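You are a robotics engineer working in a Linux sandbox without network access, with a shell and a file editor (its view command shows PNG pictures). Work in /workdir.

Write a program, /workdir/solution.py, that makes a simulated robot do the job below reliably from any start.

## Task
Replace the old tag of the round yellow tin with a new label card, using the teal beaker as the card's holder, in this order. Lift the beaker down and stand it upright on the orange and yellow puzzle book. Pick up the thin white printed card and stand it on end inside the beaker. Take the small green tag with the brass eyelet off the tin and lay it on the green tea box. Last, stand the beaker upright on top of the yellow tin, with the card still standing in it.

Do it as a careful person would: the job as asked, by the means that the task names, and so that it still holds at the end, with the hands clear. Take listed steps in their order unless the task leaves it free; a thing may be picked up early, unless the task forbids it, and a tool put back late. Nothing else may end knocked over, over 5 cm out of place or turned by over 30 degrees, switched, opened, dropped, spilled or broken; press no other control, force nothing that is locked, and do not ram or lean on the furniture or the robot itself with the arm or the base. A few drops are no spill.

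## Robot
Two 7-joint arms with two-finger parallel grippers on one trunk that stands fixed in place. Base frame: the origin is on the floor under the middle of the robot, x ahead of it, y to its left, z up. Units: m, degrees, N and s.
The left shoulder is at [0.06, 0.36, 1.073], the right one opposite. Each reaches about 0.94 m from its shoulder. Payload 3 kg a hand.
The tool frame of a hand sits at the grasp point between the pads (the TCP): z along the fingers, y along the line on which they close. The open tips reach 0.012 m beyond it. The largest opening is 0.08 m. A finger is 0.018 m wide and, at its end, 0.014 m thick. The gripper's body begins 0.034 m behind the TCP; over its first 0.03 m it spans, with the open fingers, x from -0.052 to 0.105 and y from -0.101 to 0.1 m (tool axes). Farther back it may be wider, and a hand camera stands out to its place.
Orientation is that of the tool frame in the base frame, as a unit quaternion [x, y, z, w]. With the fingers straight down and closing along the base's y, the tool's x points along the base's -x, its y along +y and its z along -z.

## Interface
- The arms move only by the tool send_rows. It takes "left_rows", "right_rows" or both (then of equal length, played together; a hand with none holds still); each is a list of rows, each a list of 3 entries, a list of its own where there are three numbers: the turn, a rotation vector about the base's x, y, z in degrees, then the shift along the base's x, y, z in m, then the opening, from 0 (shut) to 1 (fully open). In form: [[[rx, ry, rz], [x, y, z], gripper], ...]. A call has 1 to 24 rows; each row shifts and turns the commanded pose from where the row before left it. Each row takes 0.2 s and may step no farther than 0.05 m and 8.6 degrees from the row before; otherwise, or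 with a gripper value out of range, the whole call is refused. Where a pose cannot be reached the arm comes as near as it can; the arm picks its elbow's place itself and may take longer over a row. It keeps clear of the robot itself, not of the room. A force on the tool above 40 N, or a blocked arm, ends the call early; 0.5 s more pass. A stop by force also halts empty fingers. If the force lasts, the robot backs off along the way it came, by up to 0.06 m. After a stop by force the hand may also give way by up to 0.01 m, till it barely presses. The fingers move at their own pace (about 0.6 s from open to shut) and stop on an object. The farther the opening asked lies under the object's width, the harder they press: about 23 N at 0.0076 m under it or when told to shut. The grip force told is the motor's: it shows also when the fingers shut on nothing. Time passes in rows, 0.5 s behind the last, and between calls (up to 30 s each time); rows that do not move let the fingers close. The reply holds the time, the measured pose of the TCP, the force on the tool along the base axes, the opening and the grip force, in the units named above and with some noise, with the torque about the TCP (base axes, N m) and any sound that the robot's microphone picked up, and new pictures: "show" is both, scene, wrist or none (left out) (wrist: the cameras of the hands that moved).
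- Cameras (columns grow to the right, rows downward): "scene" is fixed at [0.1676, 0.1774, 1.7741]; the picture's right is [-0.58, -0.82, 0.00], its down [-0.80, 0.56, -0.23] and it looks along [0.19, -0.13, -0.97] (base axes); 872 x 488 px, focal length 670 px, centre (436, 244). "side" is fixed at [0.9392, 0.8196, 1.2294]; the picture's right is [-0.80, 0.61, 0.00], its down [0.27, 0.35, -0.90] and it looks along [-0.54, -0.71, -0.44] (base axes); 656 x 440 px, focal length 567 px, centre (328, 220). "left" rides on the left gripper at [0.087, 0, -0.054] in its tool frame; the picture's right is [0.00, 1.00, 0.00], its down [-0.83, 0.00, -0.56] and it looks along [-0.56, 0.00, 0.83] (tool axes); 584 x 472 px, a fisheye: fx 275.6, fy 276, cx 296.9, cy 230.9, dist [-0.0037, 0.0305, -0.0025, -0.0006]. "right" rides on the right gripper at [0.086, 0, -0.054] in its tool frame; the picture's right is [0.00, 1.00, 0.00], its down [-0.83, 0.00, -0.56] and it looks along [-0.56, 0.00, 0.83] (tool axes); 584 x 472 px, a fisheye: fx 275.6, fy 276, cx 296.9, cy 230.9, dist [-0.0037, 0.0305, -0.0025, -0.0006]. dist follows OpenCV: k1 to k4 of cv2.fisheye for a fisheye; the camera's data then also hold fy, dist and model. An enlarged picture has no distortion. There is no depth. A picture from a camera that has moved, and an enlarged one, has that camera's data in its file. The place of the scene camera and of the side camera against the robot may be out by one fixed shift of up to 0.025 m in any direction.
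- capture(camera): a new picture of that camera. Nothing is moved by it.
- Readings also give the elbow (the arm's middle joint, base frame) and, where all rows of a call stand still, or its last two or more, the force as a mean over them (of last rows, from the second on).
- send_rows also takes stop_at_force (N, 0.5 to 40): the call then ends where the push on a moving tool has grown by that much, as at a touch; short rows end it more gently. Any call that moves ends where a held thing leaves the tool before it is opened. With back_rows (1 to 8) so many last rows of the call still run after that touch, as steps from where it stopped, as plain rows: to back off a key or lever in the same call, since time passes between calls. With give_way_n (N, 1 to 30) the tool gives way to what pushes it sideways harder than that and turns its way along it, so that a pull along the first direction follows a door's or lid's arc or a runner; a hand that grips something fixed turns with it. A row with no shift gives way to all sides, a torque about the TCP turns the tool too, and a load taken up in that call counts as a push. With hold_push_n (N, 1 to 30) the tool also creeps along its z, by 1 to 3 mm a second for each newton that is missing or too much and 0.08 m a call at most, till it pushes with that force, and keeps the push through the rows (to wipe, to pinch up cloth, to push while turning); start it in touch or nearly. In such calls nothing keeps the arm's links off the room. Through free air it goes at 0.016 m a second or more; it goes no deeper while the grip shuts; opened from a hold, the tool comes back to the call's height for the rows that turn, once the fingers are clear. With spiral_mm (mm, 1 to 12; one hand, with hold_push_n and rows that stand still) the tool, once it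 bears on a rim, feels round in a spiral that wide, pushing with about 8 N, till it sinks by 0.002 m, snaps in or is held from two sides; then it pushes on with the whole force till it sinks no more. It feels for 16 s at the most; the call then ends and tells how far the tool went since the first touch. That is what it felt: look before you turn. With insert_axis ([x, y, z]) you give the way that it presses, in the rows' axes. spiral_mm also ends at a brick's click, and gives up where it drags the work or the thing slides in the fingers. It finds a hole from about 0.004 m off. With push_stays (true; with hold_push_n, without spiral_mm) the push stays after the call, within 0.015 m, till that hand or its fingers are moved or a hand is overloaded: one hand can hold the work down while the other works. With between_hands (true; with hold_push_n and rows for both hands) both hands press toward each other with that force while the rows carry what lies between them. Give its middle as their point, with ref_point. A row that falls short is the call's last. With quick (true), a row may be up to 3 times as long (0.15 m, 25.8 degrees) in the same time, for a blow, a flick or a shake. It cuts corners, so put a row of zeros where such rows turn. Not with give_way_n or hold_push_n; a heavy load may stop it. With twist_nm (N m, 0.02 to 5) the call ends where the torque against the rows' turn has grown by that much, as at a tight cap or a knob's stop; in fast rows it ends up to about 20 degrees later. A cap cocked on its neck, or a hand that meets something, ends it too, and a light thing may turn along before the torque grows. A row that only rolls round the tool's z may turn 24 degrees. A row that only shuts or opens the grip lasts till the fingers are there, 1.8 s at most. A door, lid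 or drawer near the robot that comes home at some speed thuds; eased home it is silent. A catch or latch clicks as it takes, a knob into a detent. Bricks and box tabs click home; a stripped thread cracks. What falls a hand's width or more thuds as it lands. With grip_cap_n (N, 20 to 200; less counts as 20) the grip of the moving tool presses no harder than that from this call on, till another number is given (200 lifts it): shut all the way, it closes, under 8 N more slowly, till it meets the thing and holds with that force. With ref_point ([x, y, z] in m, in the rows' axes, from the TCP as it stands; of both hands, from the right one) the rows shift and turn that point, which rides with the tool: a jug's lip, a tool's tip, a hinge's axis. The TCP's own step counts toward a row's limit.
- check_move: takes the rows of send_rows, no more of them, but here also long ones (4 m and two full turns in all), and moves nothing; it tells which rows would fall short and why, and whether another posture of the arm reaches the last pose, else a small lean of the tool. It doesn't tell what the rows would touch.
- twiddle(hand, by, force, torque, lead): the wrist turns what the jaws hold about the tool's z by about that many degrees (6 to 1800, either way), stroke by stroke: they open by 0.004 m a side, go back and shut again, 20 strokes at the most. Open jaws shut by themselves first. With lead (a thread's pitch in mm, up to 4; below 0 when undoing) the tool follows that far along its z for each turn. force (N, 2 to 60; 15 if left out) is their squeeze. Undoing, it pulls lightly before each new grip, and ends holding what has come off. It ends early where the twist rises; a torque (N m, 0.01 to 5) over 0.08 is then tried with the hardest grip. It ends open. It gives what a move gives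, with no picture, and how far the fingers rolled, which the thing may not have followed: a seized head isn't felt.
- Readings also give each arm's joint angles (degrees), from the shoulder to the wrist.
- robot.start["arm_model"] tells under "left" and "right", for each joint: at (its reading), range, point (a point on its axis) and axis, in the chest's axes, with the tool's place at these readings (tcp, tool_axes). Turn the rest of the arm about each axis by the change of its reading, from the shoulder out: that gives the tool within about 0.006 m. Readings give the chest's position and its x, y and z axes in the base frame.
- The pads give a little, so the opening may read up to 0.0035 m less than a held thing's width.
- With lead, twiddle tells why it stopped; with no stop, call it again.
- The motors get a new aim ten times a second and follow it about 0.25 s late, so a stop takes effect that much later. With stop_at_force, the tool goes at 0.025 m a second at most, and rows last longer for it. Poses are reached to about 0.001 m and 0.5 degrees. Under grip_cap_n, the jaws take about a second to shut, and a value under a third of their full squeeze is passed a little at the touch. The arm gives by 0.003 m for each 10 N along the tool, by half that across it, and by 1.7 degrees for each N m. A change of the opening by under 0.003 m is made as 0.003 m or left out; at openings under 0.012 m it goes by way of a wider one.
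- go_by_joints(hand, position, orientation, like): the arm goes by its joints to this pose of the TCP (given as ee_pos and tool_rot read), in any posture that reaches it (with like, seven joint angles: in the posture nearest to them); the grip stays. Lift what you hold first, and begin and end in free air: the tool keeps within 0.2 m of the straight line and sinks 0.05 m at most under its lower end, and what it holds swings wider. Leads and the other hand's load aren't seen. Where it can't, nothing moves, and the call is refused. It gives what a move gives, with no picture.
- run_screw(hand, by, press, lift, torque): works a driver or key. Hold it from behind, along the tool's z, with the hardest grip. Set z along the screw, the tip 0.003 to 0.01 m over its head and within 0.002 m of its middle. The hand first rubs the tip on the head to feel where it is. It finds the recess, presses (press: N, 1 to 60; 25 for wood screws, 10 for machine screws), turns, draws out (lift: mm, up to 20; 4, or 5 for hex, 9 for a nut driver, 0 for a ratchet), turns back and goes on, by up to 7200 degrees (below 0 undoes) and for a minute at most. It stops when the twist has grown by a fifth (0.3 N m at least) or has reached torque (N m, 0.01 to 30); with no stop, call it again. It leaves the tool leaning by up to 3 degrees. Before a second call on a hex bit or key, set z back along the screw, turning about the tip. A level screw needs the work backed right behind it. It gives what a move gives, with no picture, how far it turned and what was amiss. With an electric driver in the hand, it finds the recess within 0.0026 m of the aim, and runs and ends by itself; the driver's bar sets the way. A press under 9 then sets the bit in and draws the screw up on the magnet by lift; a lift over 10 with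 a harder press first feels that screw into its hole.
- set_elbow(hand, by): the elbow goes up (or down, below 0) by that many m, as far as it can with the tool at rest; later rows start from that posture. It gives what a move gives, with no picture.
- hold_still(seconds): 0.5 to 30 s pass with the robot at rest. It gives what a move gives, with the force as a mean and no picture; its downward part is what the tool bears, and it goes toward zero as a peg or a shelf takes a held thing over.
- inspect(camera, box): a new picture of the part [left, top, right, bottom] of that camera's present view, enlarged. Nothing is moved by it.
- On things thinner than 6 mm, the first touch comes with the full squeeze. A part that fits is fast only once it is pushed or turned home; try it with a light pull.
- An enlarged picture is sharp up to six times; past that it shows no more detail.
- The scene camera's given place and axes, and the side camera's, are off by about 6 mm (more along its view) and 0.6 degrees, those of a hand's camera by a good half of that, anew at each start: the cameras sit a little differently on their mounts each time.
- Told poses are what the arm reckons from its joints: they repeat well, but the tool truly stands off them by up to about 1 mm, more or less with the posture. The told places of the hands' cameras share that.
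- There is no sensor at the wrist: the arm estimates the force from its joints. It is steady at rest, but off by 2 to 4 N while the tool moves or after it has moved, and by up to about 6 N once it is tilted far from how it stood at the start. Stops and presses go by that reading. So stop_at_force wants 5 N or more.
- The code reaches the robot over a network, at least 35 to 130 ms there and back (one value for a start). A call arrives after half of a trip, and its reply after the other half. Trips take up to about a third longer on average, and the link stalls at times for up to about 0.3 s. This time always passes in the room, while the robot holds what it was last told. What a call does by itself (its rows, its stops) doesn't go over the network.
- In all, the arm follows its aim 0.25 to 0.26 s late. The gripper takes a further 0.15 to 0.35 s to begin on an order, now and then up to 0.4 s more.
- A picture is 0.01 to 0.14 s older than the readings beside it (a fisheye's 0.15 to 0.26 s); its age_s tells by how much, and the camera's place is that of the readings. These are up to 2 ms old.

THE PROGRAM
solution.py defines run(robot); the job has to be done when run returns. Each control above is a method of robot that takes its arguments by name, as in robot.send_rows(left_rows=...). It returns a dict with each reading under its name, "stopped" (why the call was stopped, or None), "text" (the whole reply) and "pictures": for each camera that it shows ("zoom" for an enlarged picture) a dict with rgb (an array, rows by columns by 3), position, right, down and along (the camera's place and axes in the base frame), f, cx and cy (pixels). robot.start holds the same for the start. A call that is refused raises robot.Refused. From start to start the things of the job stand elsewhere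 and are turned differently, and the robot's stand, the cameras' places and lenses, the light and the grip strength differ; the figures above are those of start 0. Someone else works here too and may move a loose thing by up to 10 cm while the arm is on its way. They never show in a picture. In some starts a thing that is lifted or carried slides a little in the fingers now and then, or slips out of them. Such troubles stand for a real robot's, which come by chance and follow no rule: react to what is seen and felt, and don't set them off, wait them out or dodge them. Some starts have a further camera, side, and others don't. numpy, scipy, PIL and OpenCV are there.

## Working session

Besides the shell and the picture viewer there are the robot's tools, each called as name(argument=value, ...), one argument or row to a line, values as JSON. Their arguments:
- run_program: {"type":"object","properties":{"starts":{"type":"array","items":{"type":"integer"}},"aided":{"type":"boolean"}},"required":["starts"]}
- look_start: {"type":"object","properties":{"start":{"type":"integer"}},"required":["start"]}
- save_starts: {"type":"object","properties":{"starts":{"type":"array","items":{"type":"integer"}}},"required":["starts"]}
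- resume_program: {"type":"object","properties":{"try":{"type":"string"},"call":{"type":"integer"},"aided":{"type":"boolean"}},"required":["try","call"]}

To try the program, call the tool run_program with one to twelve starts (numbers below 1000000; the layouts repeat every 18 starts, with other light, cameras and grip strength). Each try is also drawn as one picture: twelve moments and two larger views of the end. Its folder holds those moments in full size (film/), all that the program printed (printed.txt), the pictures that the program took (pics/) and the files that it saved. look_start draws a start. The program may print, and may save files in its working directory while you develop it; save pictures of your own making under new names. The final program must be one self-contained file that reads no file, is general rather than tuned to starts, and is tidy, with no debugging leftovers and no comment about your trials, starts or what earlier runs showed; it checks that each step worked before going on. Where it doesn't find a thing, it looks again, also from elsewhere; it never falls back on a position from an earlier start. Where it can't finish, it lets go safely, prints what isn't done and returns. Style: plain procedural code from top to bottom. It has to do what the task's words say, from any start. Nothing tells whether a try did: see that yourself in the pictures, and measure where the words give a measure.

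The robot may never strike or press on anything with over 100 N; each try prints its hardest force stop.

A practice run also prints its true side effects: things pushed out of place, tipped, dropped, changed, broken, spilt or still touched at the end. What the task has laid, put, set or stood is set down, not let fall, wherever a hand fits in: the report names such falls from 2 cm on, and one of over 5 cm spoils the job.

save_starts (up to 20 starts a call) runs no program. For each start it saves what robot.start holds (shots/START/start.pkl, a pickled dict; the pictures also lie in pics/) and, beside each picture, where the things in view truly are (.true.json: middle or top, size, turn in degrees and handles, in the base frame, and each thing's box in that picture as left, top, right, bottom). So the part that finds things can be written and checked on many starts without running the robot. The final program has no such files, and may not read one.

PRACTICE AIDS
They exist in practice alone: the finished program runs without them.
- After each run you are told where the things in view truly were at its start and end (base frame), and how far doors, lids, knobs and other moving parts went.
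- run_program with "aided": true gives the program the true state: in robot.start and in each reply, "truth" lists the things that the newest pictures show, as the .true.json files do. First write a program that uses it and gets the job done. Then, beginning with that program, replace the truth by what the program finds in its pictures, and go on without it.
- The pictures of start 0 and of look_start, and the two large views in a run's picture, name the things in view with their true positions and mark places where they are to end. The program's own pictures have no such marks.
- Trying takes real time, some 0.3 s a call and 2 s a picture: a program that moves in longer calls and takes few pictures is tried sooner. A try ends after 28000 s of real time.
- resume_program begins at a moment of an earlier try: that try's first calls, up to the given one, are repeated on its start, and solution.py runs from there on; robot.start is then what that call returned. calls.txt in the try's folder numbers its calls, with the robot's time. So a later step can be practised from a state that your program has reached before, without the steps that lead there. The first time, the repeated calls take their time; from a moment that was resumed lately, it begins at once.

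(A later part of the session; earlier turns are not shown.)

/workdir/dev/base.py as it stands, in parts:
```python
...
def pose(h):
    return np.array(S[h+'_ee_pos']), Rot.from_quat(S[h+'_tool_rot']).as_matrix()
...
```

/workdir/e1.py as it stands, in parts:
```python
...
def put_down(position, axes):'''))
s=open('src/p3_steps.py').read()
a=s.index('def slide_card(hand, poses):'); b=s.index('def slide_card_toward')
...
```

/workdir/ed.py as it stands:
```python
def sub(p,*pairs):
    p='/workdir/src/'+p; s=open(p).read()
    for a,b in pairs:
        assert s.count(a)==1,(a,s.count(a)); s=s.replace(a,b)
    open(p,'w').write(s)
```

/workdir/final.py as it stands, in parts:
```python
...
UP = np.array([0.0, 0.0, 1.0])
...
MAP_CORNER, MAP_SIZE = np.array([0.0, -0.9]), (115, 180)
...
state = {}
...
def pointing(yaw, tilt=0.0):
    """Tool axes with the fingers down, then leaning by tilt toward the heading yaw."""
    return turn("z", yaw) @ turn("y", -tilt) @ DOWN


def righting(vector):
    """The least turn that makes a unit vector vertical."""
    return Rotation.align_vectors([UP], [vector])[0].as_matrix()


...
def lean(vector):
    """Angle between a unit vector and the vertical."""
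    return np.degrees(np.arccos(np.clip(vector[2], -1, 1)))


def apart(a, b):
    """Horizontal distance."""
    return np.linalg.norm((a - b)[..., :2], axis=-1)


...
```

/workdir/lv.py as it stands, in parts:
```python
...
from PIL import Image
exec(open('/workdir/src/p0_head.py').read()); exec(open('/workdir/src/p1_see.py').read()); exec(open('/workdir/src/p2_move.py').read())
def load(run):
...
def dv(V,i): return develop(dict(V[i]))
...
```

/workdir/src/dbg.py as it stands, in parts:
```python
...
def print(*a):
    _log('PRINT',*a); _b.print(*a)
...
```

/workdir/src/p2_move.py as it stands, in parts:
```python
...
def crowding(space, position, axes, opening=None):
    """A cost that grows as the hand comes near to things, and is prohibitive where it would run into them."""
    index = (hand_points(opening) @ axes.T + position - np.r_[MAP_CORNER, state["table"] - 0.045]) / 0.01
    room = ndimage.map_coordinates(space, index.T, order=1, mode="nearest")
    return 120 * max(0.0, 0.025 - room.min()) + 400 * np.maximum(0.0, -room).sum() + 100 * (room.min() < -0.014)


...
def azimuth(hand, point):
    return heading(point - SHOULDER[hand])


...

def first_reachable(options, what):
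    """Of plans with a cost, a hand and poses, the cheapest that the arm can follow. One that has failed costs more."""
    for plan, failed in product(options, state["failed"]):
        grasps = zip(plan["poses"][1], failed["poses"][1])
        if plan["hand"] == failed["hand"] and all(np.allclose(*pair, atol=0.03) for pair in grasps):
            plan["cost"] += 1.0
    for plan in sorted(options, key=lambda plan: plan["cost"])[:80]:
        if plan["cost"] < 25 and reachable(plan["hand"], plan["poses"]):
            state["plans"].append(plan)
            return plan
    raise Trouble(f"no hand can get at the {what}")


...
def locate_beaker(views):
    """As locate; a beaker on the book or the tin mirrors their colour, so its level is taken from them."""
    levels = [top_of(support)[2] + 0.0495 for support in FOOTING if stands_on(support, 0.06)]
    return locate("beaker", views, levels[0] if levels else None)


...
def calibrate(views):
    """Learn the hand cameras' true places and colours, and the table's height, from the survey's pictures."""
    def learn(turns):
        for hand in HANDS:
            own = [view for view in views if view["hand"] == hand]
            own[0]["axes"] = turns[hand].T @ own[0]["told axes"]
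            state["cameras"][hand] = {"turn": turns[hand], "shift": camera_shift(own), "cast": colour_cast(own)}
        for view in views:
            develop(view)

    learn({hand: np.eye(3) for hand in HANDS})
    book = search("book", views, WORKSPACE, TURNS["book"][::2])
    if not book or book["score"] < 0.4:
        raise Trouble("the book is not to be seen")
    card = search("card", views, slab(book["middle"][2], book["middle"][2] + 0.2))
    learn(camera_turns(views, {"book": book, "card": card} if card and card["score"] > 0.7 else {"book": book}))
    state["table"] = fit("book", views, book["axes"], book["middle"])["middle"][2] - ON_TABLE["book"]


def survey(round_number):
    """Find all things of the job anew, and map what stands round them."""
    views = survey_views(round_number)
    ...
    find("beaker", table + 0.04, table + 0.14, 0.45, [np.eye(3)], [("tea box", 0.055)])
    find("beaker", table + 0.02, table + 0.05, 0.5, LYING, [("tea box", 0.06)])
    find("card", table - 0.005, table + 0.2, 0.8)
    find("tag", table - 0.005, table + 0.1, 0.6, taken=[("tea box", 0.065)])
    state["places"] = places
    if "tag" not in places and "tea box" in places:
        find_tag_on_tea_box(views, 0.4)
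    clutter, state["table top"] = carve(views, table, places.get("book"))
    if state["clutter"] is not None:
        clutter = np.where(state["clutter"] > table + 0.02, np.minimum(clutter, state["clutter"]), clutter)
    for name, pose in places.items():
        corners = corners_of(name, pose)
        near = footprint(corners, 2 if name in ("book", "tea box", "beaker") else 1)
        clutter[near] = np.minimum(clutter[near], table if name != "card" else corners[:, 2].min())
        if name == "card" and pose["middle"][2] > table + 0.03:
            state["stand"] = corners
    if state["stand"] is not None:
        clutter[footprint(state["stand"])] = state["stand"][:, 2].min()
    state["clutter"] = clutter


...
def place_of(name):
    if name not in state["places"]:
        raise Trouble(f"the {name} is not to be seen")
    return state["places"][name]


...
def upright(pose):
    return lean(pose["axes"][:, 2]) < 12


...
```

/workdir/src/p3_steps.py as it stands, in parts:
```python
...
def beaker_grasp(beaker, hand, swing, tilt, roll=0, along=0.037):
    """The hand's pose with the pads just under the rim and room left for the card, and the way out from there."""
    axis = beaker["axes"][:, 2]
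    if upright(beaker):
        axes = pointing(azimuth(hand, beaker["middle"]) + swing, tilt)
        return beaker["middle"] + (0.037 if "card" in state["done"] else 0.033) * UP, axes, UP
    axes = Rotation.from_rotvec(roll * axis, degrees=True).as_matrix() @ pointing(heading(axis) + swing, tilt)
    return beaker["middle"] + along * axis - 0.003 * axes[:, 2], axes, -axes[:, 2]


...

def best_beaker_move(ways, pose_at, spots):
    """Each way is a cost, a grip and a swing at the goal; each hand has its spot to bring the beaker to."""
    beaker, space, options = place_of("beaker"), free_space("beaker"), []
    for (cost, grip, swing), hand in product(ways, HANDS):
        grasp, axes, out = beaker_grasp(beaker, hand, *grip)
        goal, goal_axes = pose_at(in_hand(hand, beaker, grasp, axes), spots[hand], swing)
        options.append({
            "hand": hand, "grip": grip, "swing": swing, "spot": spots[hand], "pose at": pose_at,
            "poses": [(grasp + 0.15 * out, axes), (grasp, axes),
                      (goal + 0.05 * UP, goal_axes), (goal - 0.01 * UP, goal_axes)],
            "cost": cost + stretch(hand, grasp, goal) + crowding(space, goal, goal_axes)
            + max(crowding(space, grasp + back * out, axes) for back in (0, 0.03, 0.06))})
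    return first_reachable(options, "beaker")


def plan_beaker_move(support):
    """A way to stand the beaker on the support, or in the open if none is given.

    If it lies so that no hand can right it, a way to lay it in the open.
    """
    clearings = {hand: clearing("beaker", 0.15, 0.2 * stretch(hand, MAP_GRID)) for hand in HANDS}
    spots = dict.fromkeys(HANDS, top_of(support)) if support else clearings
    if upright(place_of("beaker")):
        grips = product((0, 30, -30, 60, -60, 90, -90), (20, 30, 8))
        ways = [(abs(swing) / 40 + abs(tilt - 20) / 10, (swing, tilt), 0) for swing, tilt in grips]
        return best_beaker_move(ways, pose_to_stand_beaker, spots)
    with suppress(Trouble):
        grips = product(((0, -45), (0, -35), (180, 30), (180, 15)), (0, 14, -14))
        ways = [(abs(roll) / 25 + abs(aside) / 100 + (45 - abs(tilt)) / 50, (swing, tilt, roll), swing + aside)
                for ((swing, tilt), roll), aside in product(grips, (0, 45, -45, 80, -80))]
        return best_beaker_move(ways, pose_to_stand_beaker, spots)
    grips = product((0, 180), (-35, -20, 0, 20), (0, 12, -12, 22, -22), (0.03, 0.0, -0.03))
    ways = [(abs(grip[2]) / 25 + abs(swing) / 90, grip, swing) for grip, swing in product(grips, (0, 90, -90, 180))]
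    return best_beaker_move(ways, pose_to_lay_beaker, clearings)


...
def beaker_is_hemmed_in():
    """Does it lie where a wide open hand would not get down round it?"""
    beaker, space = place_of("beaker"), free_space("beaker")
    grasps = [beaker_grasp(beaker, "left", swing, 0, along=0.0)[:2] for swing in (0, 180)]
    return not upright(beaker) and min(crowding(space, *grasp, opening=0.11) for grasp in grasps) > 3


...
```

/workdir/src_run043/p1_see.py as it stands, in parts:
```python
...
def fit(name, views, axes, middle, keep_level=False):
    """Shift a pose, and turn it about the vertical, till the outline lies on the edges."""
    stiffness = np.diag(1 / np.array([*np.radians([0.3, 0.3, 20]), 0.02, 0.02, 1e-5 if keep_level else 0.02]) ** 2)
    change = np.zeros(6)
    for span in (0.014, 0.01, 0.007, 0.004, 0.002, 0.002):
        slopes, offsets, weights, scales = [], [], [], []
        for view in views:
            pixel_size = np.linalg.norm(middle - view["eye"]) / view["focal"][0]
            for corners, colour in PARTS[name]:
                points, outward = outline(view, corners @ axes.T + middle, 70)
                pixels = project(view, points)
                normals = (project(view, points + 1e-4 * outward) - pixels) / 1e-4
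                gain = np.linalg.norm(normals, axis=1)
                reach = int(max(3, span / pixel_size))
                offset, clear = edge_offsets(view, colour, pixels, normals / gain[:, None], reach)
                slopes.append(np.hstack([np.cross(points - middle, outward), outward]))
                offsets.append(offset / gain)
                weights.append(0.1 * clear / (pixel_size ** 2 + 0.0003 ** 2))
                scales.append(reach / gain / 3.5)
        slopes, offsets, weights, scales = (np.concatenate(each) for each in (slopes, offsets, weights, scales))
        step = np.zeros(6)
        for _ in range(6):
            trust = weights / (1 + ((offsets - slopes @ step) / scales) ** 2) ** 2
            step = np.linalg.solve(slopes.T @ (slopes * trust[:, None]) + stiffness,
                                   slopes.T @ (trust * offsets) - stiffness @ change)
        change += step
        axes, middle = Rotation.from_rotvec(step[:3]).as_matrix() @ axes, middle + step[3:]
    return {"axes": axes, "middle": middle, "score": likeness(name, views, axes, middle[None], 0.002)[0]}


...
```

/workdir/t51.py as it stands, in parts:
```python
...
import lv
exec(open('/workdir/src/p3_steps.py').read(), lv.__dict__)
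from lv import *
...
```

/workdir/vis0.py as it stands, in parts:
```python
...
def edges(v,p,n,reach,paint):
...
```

View /workdir/v/a.png

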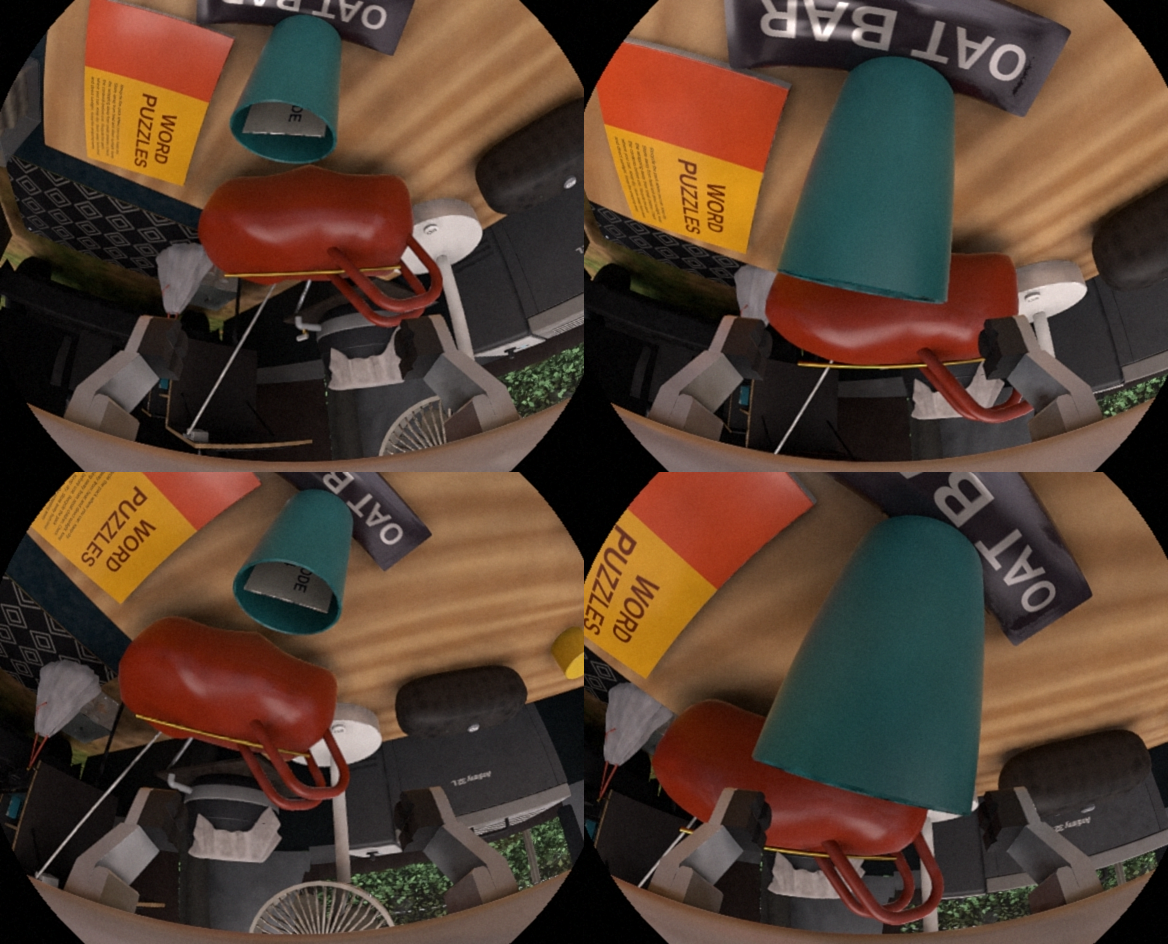

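```bash
cd /workdir; grep -h "first_reachable . beaker" runs/0[2-5]*/log.txt | grep -E "\((0|180), -?[0-9]+, -?[0-9]+\) " | awk '{for(i=1;i<=NF;i++) if($i=="cost") print $(i+1)}' | sort -n | tr '\n' ' '; echo
cat > e2.py <<'EOF'
from ed import sub
sub('p1_see.py',
('''    """Shift a pose, and turn it about the vertical, till the outline lies on the edges."""
    stiffness = np.diag(1 / np.array([*np.radians([0.3, 0.3, 20]),''','''    """Shift a pose, and turn it about the vertical, till the outline lies on the edges. A fallen beaker may lean too."""
    sway = 10 if name == "beaker" and not keep_level and middle[2] < state["table"] + 0.085 else 0.3
    stiffness = np.diag(1 / np.array([*np.radians([sway, sway, 20]),'''))
sub('p2_move.py',
('''    return lean(pose["axes"][:, 2]) < 12''','''    return lean(pose["axes"][:, 2]) < 45'''),
('''ON_TABLE["book"]


def survey(''','''ON_TABLE["book"]
    state["clutter"] = np.full(MAP_SIZE, state["table"])


def survey('''),
('''    if state["clutter"] is not None:
        clutter = np.where(state["clutter"] > table + 0.02, np.minimum(clutter, state["clutter"]), clutter)
''','''    clutter = np.where(state["clutter"] > table + 0.02, np.minimum(clutter, state["clutter"]), clutter)
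'''),
('np.minimum(clutter[near], table if name != "card" else','np.minimum(clutter[near], state["clutter"][near] if name != "card" else'))
sub('p3_steps.py',
('''        axes = pointing(azimuth(hand, beaker["middle"]) + swing, tilt)
        return beaker["middle"] + (0.037 if "card" in state["done"] else 0.033) * UP, axes, UP''',
'''        axes = righting(axis).T @ pointing(azimuth(hand, beaker["middle"]) + swing, tilt)
        return beaker["middle"] + (0.037 if "card" in state["done"] else 0.033) * axis, axes, axis'''),
('max(crowding(space, grasp + back * out, axes) for back','max(crowding(space, grasp + back * out, axes, opening=0.08) for back'),
('opening=0.11)','opening=0.1)'))
EOF
python e2.py; cat > t53.py <<'EOF'
from lv import *
import lv,sys
exec(open('/workdir/src/p3_steps.py').read(), lv.__dict__)
from lv import *
def rep(tag,p,T):
    print(f"  {tag:9s} lean {lean(p['axes'][:,2]):5.1f} (true {T['tilt']}) err {np.round((p['middle']-T['centre'])*1000,1)} s {p['score']:.2f}")
for run in sys.argv[1:]:
    V=load(run); print(run); state['places']={}; state['clutter']=np.full(MAP_SIZE,state['table']); views=[]; n=0
    for i,v in enumerate(V):
        if 'survey' in v:
            six=[dict(x) for x in V[i-6:i]]; lv.survey_views=lambda r: six
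            T=next((x['truth'].get('beaker') for x in V[i+1:i+2] if 'truth' in x),None) or six[-1]['truth']['beaker']
            survey(n); n+=1; views=[]; k=0
            if 'beaker' in state['places'] and state['places']['beaker']['middle'][2]<0.72: rep('survey',state['places']['beaker'],six[-1]['truth']['beaker']); k=2
        elif i>6 and k and v['tcp'][2]<0.95:
            k-=1; views.append(dv(V,i)); T=v['truth']['beaker']
            try: locate_beaker(views); rep('close',state['places']['beaker'],T)
            except Trouble as e: print('  ',e)
EOF
python t53.py 051_start4 051_start3 051_start0 051_start1 051_start2 051_start7 051_start8 051_start9
```

```text
1.83 2.34 2.43 3.58 4.17 4.33 4.43 6.08 7.08 8.42 10.34 13.82 20.20 
Still running in the background as job /tmp/bash_jobs.1000/65d6726d3888 (pid 4893).
```

```bash
cat /tmp/bash_jobs.1000/65d6726d3888/stdout /tmp/bash_jobs.1000/65d6726d3888/stderr
```

```text
1.83 2.34 2.43 3.58 4.17 4.33 4.43 6.08 7.08 8.42 10.34 13.82 20.20 
051_start4
  survey    lean  21.6 (true 23) err [-1.   0.1 -1. ] s 0.98
  close     lean  23.5 (true 23) err [0.  0.7 2.8] s 0.96
  close     lean  23.8 (true 23) err [0.2 0.6 2.9] s 0.98
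  survey    lean  20.0 (true 21) err [-1.5 -0.2 -0.6] s 0.99
  close     lean  21.6 (true 21) err [0.3 0.1 1.4] s 0.96
  close     lean  21.6 (true 21) err [-0.2  0.3  2.5] s 0.97
  survey    lean  19.5 (true 21) err [-1.  -0.5 -0.1] s 0.99
  close     lean  21.3 (true 21) err [ 0.6 -0.5  1.5] s 1.00
  close     lean  21.3 (true 21) err [ 0.7 -0.2  3.3] s 1.00
  survey    lean  19.4 (true 21) err [-1.  -0.5 -0.8] s 0.98
  close     lean  21.2 (true 21) err [ 0.4 -0.1  2.7] s 0.95
  close     lean  21.2 (true 21) err [ 0.5 -0.2  2.8] s 0.98
  survey    lean  86.8 (true 87) err [-2.1 -0.7  0.3] s 0.93
  close     lean  89.1 (true 88) err [ 0.4 -1.3  1.3] s 1.00
  close     lean  87.8 (true 88) err [-0.  -0.9  1.6] s 1.00
051_start3
  survey    lean  10.3 (true 10) err [-1.2  1.2 -1.3] s 0.91
  close     lean   8.2 (true 10) err [1.3 2.3 0.2] s 0.77
  close     lean   9.3 (true 10) err [ 0.7  2.5 -0. ] s 0.78
  survey    lean  10.2 (true 10) err [-2.1  0.5 -1.4] s 0.88
  close     lean   7.3 (true 10) err [ 1.4  1.5 -1.6] s 0.85
  close     lean   9.4 (true 10) err [-0.4  1.6 -0.1] s 0.86
051_start0
  survey    lean   0.0 (true 0) err [-0.7 -0.2 -0.4] s 0.93
  close     lean   0.5 (true 0) err [-0.7  1.7  1.6] s 0.84
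  close     lean   0.7 (true 0) err [-0.1  1.2  0.4] s 0.81
051_start1
  survey    lean   0.0 (true 0) err [ 0.3  0.3 -1.8] s 0.86
  close     lean   2.5 (true 0) err [ 0.9 -1.7 -0.7] s 0.86
  close     lean   0.8 (true 0) err [-1.   0.5  0.7] s 0.74
051_start2
  survey    lean   0.0 (true 0) err [-0.8 -1.  -0.1] s 0.93
  close     lean   1.1 (true 0) err [0.5 0.  1.1] s 0.77
  close     lean   1.8 (true 0) err [ 1.  -0.2  0.1] s 0.80
051_start7
  survey    lean   0.8 (true 0) err [-1.4 -0.8 -0.7] s 1.00
  close     lean   1.1 (true 0) err [0.9 1.  0. ] s 0.97
  close     lean   0.8 (true 0) err [0.4 1.4 0.4] s 0.97
051_start8
  survey    lean   0.0 (true 0) err [-2.5  1.5 -1.4] s 0.97
  close     lean   1.2 (true 0) err [ 0.3  0.1 -0.2] s 0.87
  close     lean   0.8 (true 0) err [-0.2  1.5  0.4] s 0.88
051_start9
  survey    lean   0.5 (true 0) err [ 0.9  1.5 -2.5] s 0.83
  close     lean   1.0 (true 0) err [ 4.7 -1.4 -3.2] s 0.75
  close     lean   0.8 (true 0) err [1.  1.1 1.1] s 0.76
```

```bash
cd /workdir; cat > e3.py <<'EOF'
from ed import sub
sub('p2_move.py',
('def first_reachable(options, what):','def first_reachable(options, what, limit=25):'),
('if plan["cost"] < 25 and','if plan["cost"] < limit and'))
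sub('p3_steps.py',
('def best_beaker_move(ways, pose_at, spots):','def best_beaker_move(ways, pose_at, spots, limit=25):'),
('''opening=0.08) for back in (0, 0.03, 0.06))})
    return first_reachable(options, "beaker")''','''opening=0.08) for back in (0, 0.03, 0.06))})
    return first_reachable(options, "beaker", limit)'''),
('''    If it lies so that no hand can right it, a way to lay it in the open.''','''    If it lies so that no hand can right it with ease, a way to lay it in the open.'''),
('''(0, 45, -45, 80, -80))]
        return best_beaker_move(ways, pose_to_stand_beaker, spots)''','''(0, 45, -45, 80, -80))]
        in_the_open = any(apart(place_of("beaker")["middle"], spot) < 0.05 for spot in clearings.values())
        return best_beaker_move(ways, pose_to_stand_beaker, spots, 25 if in_the_open else 12)'''))
EOF
python e3.py; nproc; cat > t54.py <<'EOF'
from lv import *
import lv,sys
exec(open('/workdir/src/p3_steps.py').read(), lv.__dict__)
from lv import *
run=sys.argv[1]; V=load(run); out=run
idx=[i for i,v in enumerate(V) if 'survey' in v]
for i in (idx[0],idx[-1]):
    state['places']={}; state['clutter']=np.full(MAP_SIZE,state['table'])
    six=[dict(x) for x in V[i-6:i]]; lv.survey_views=lambda r: six
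    survey(0); p=state['places'].get('beaker'); q=V[i]['survey']['places'].get('beaker')
    out+=f" | z {p['middle'][2]:.3f} lean {lean(p['axes'][:,2]):.1f} s {p['score']:.2f}"
print(out)
EOF
ls -d runs/042_start* runs/051_start* | xargs -n1 basename | OMP_NUM_THREADS=1 OPENBLAS_NUM_THREADS=1 timeout 560 xargs -P 4 -n1 python t54.py
```

```text
2
042_start100 | z 0.754 lean 0.0 s 0.76 | z 0.731 lean 0.0 s 0.97
042_start113 | z 0.755 lean 0.0 s 0.78 | z 0.728 lean 0.0 s 0.90
042_start114 | z 0.754 lean 0.0 s 0.75 | z 0.728 lean 0.0 s 0.97
042_start112 | z 0.754 lean 0.0 s 0.73 | z 0.728 lean 0.0 s 0.95
042_start115 | z 0.754 lean 0.0 s 0.76 | z 0.731 lean 0.0 s 0.99
042_start117 | z 0.754 lean 0.0 s 0.75 | z 0.729 lean 0.0 s 0.97
042_start118 | z 0.754 lean 0.0 s 0.76 | z 0.730 lean 0.0 s 0.97
042_start116 | z 0.754 lean 0.0 s 0.77 | z 0.729 lean 0.0 s 0.97
042_start119 | z 0.754 lean 0.0 s 0.75 | z 0.730 lean 0.0 s 0.96
042_start122 | z 0.754 lean 0.0 s 0.75 | z 0.729 lean 0.0 s 0.93
042_start120 | z 0.754 lean 0.0 s 0.73 | z 0.730 lean 0.0 s 0.95
042_start121 | z 0.754 lean 0.0 s 0.69 | z 0.729 lean 0.0 s 0.93
051_start0 | z 0.754 lean 0.0 s 0.71 | z 0.731 lean 0.0 s 0.98
051_start10 | z 0.754 lean 0.0 s 0.74 | z 0.732 lean 0.0 s 0.99
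051_start1 | z 0.754 lean 0.0 s 0.72 | z 0.732 lean 1.2 s 0.99
051_start11 | z 0.754 lean 0.0 s 0.75 | z 0.731 lean 0.0 s 0.98
051_start2 | z 0.754 lean 0.0 s 0.71 | z 0.728 lean 0.6 s 0.95
051_start4 | z 0.754 lean 0.0 s 0.72 | z 0.730 lean 0.0 s 0.98
051_start3 | z 0.754 lean 0.0 s 0.74 | z 0.731 lean 0.0 s 0.97
051_start5 | z 0.755 lean 0.0 s 0.74 | z 0.731 lean 0.0 s 0.96
051_start6 | z 0.754 lean 0.0 s 0.75 | z 0.729 lean 0.0 s 0.95
051_start7 | z 0.754 lean 0.0 s 0.73 | z 0.730 lean 0.0 s 0.98
051_start8 | z 0.754 lean 0.0 s 0.76 | z 0.729 lean 0.0 s 0.96
```

```bash
cd /workdir && ls && cat build.sh && cat sm.sh && wc -l src/*.py
```

```text
build.sh
cl.sh
corr.pkl
corr2.pkl
cs.sh
dev
e1.py
e2.py
e3.py
ed.py
ev.py
fcorr.pkl
final.py
ld.py
lst.py
lv.py
mont.py
pics
px.pkl
runs
shots
sm.sh
solution.py
solution_run039.py
solution_run043.py
src
src_run043
start0
t1.py
t10.py
t11.py
t12.py
t13.py
t14.py
t15.py
t16.py
t17.py
t2.py
t20.py
t21.py
t22.py
t23.py
t24.py
t3.py
t30.py
t31.py
t32.py
t33.py
t34.py
t4.py
t40.py
t41.py
t42.py
t43.py
t44.py
t45.py
t46.py
t5.py
t50.py
t51.py
t52.py
t53.py
t54.py
t6.py
t7.py
t8.py
t9.py
v
vis0.py
#!/bin/bash
# build.sh final | build.sh ["[(thing,carry,tilt[,share]),...]" [seed]]
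cd /workdir; cat src/p[0-9]*.py > final.py
if [ "$1" = final ]; then cp final.py solution.py; else cat final.py src/dbg.py | sed "s/__FORCE__/${1:-[]}/; s/__SEED__/${2:-0}/g" > solution.py; fi
python -m pyflakes final.py 2>/dev/null; python -c "import ast;ast.parse(open('/workdir/solution.py').read())"; wc -l final.py
#!/bin/bash
# short summary of runs: sm.sh 010
for d in $(ls -d /workdir/runs/$1_start* | sort -V); do echo "== $(basename $d)"; grep -E "PRINT|40 N|left the tool|SOUND|Traceback|Error|FORCED|REFUSED" $d/log.txt | cut -c1-170; done
  110 src/dbg.py
  128 src/p0_head.py
  345 src/p1_see.py
  478 src/p2_move.py
  501 src/p3_steps.py
 1562 total
```

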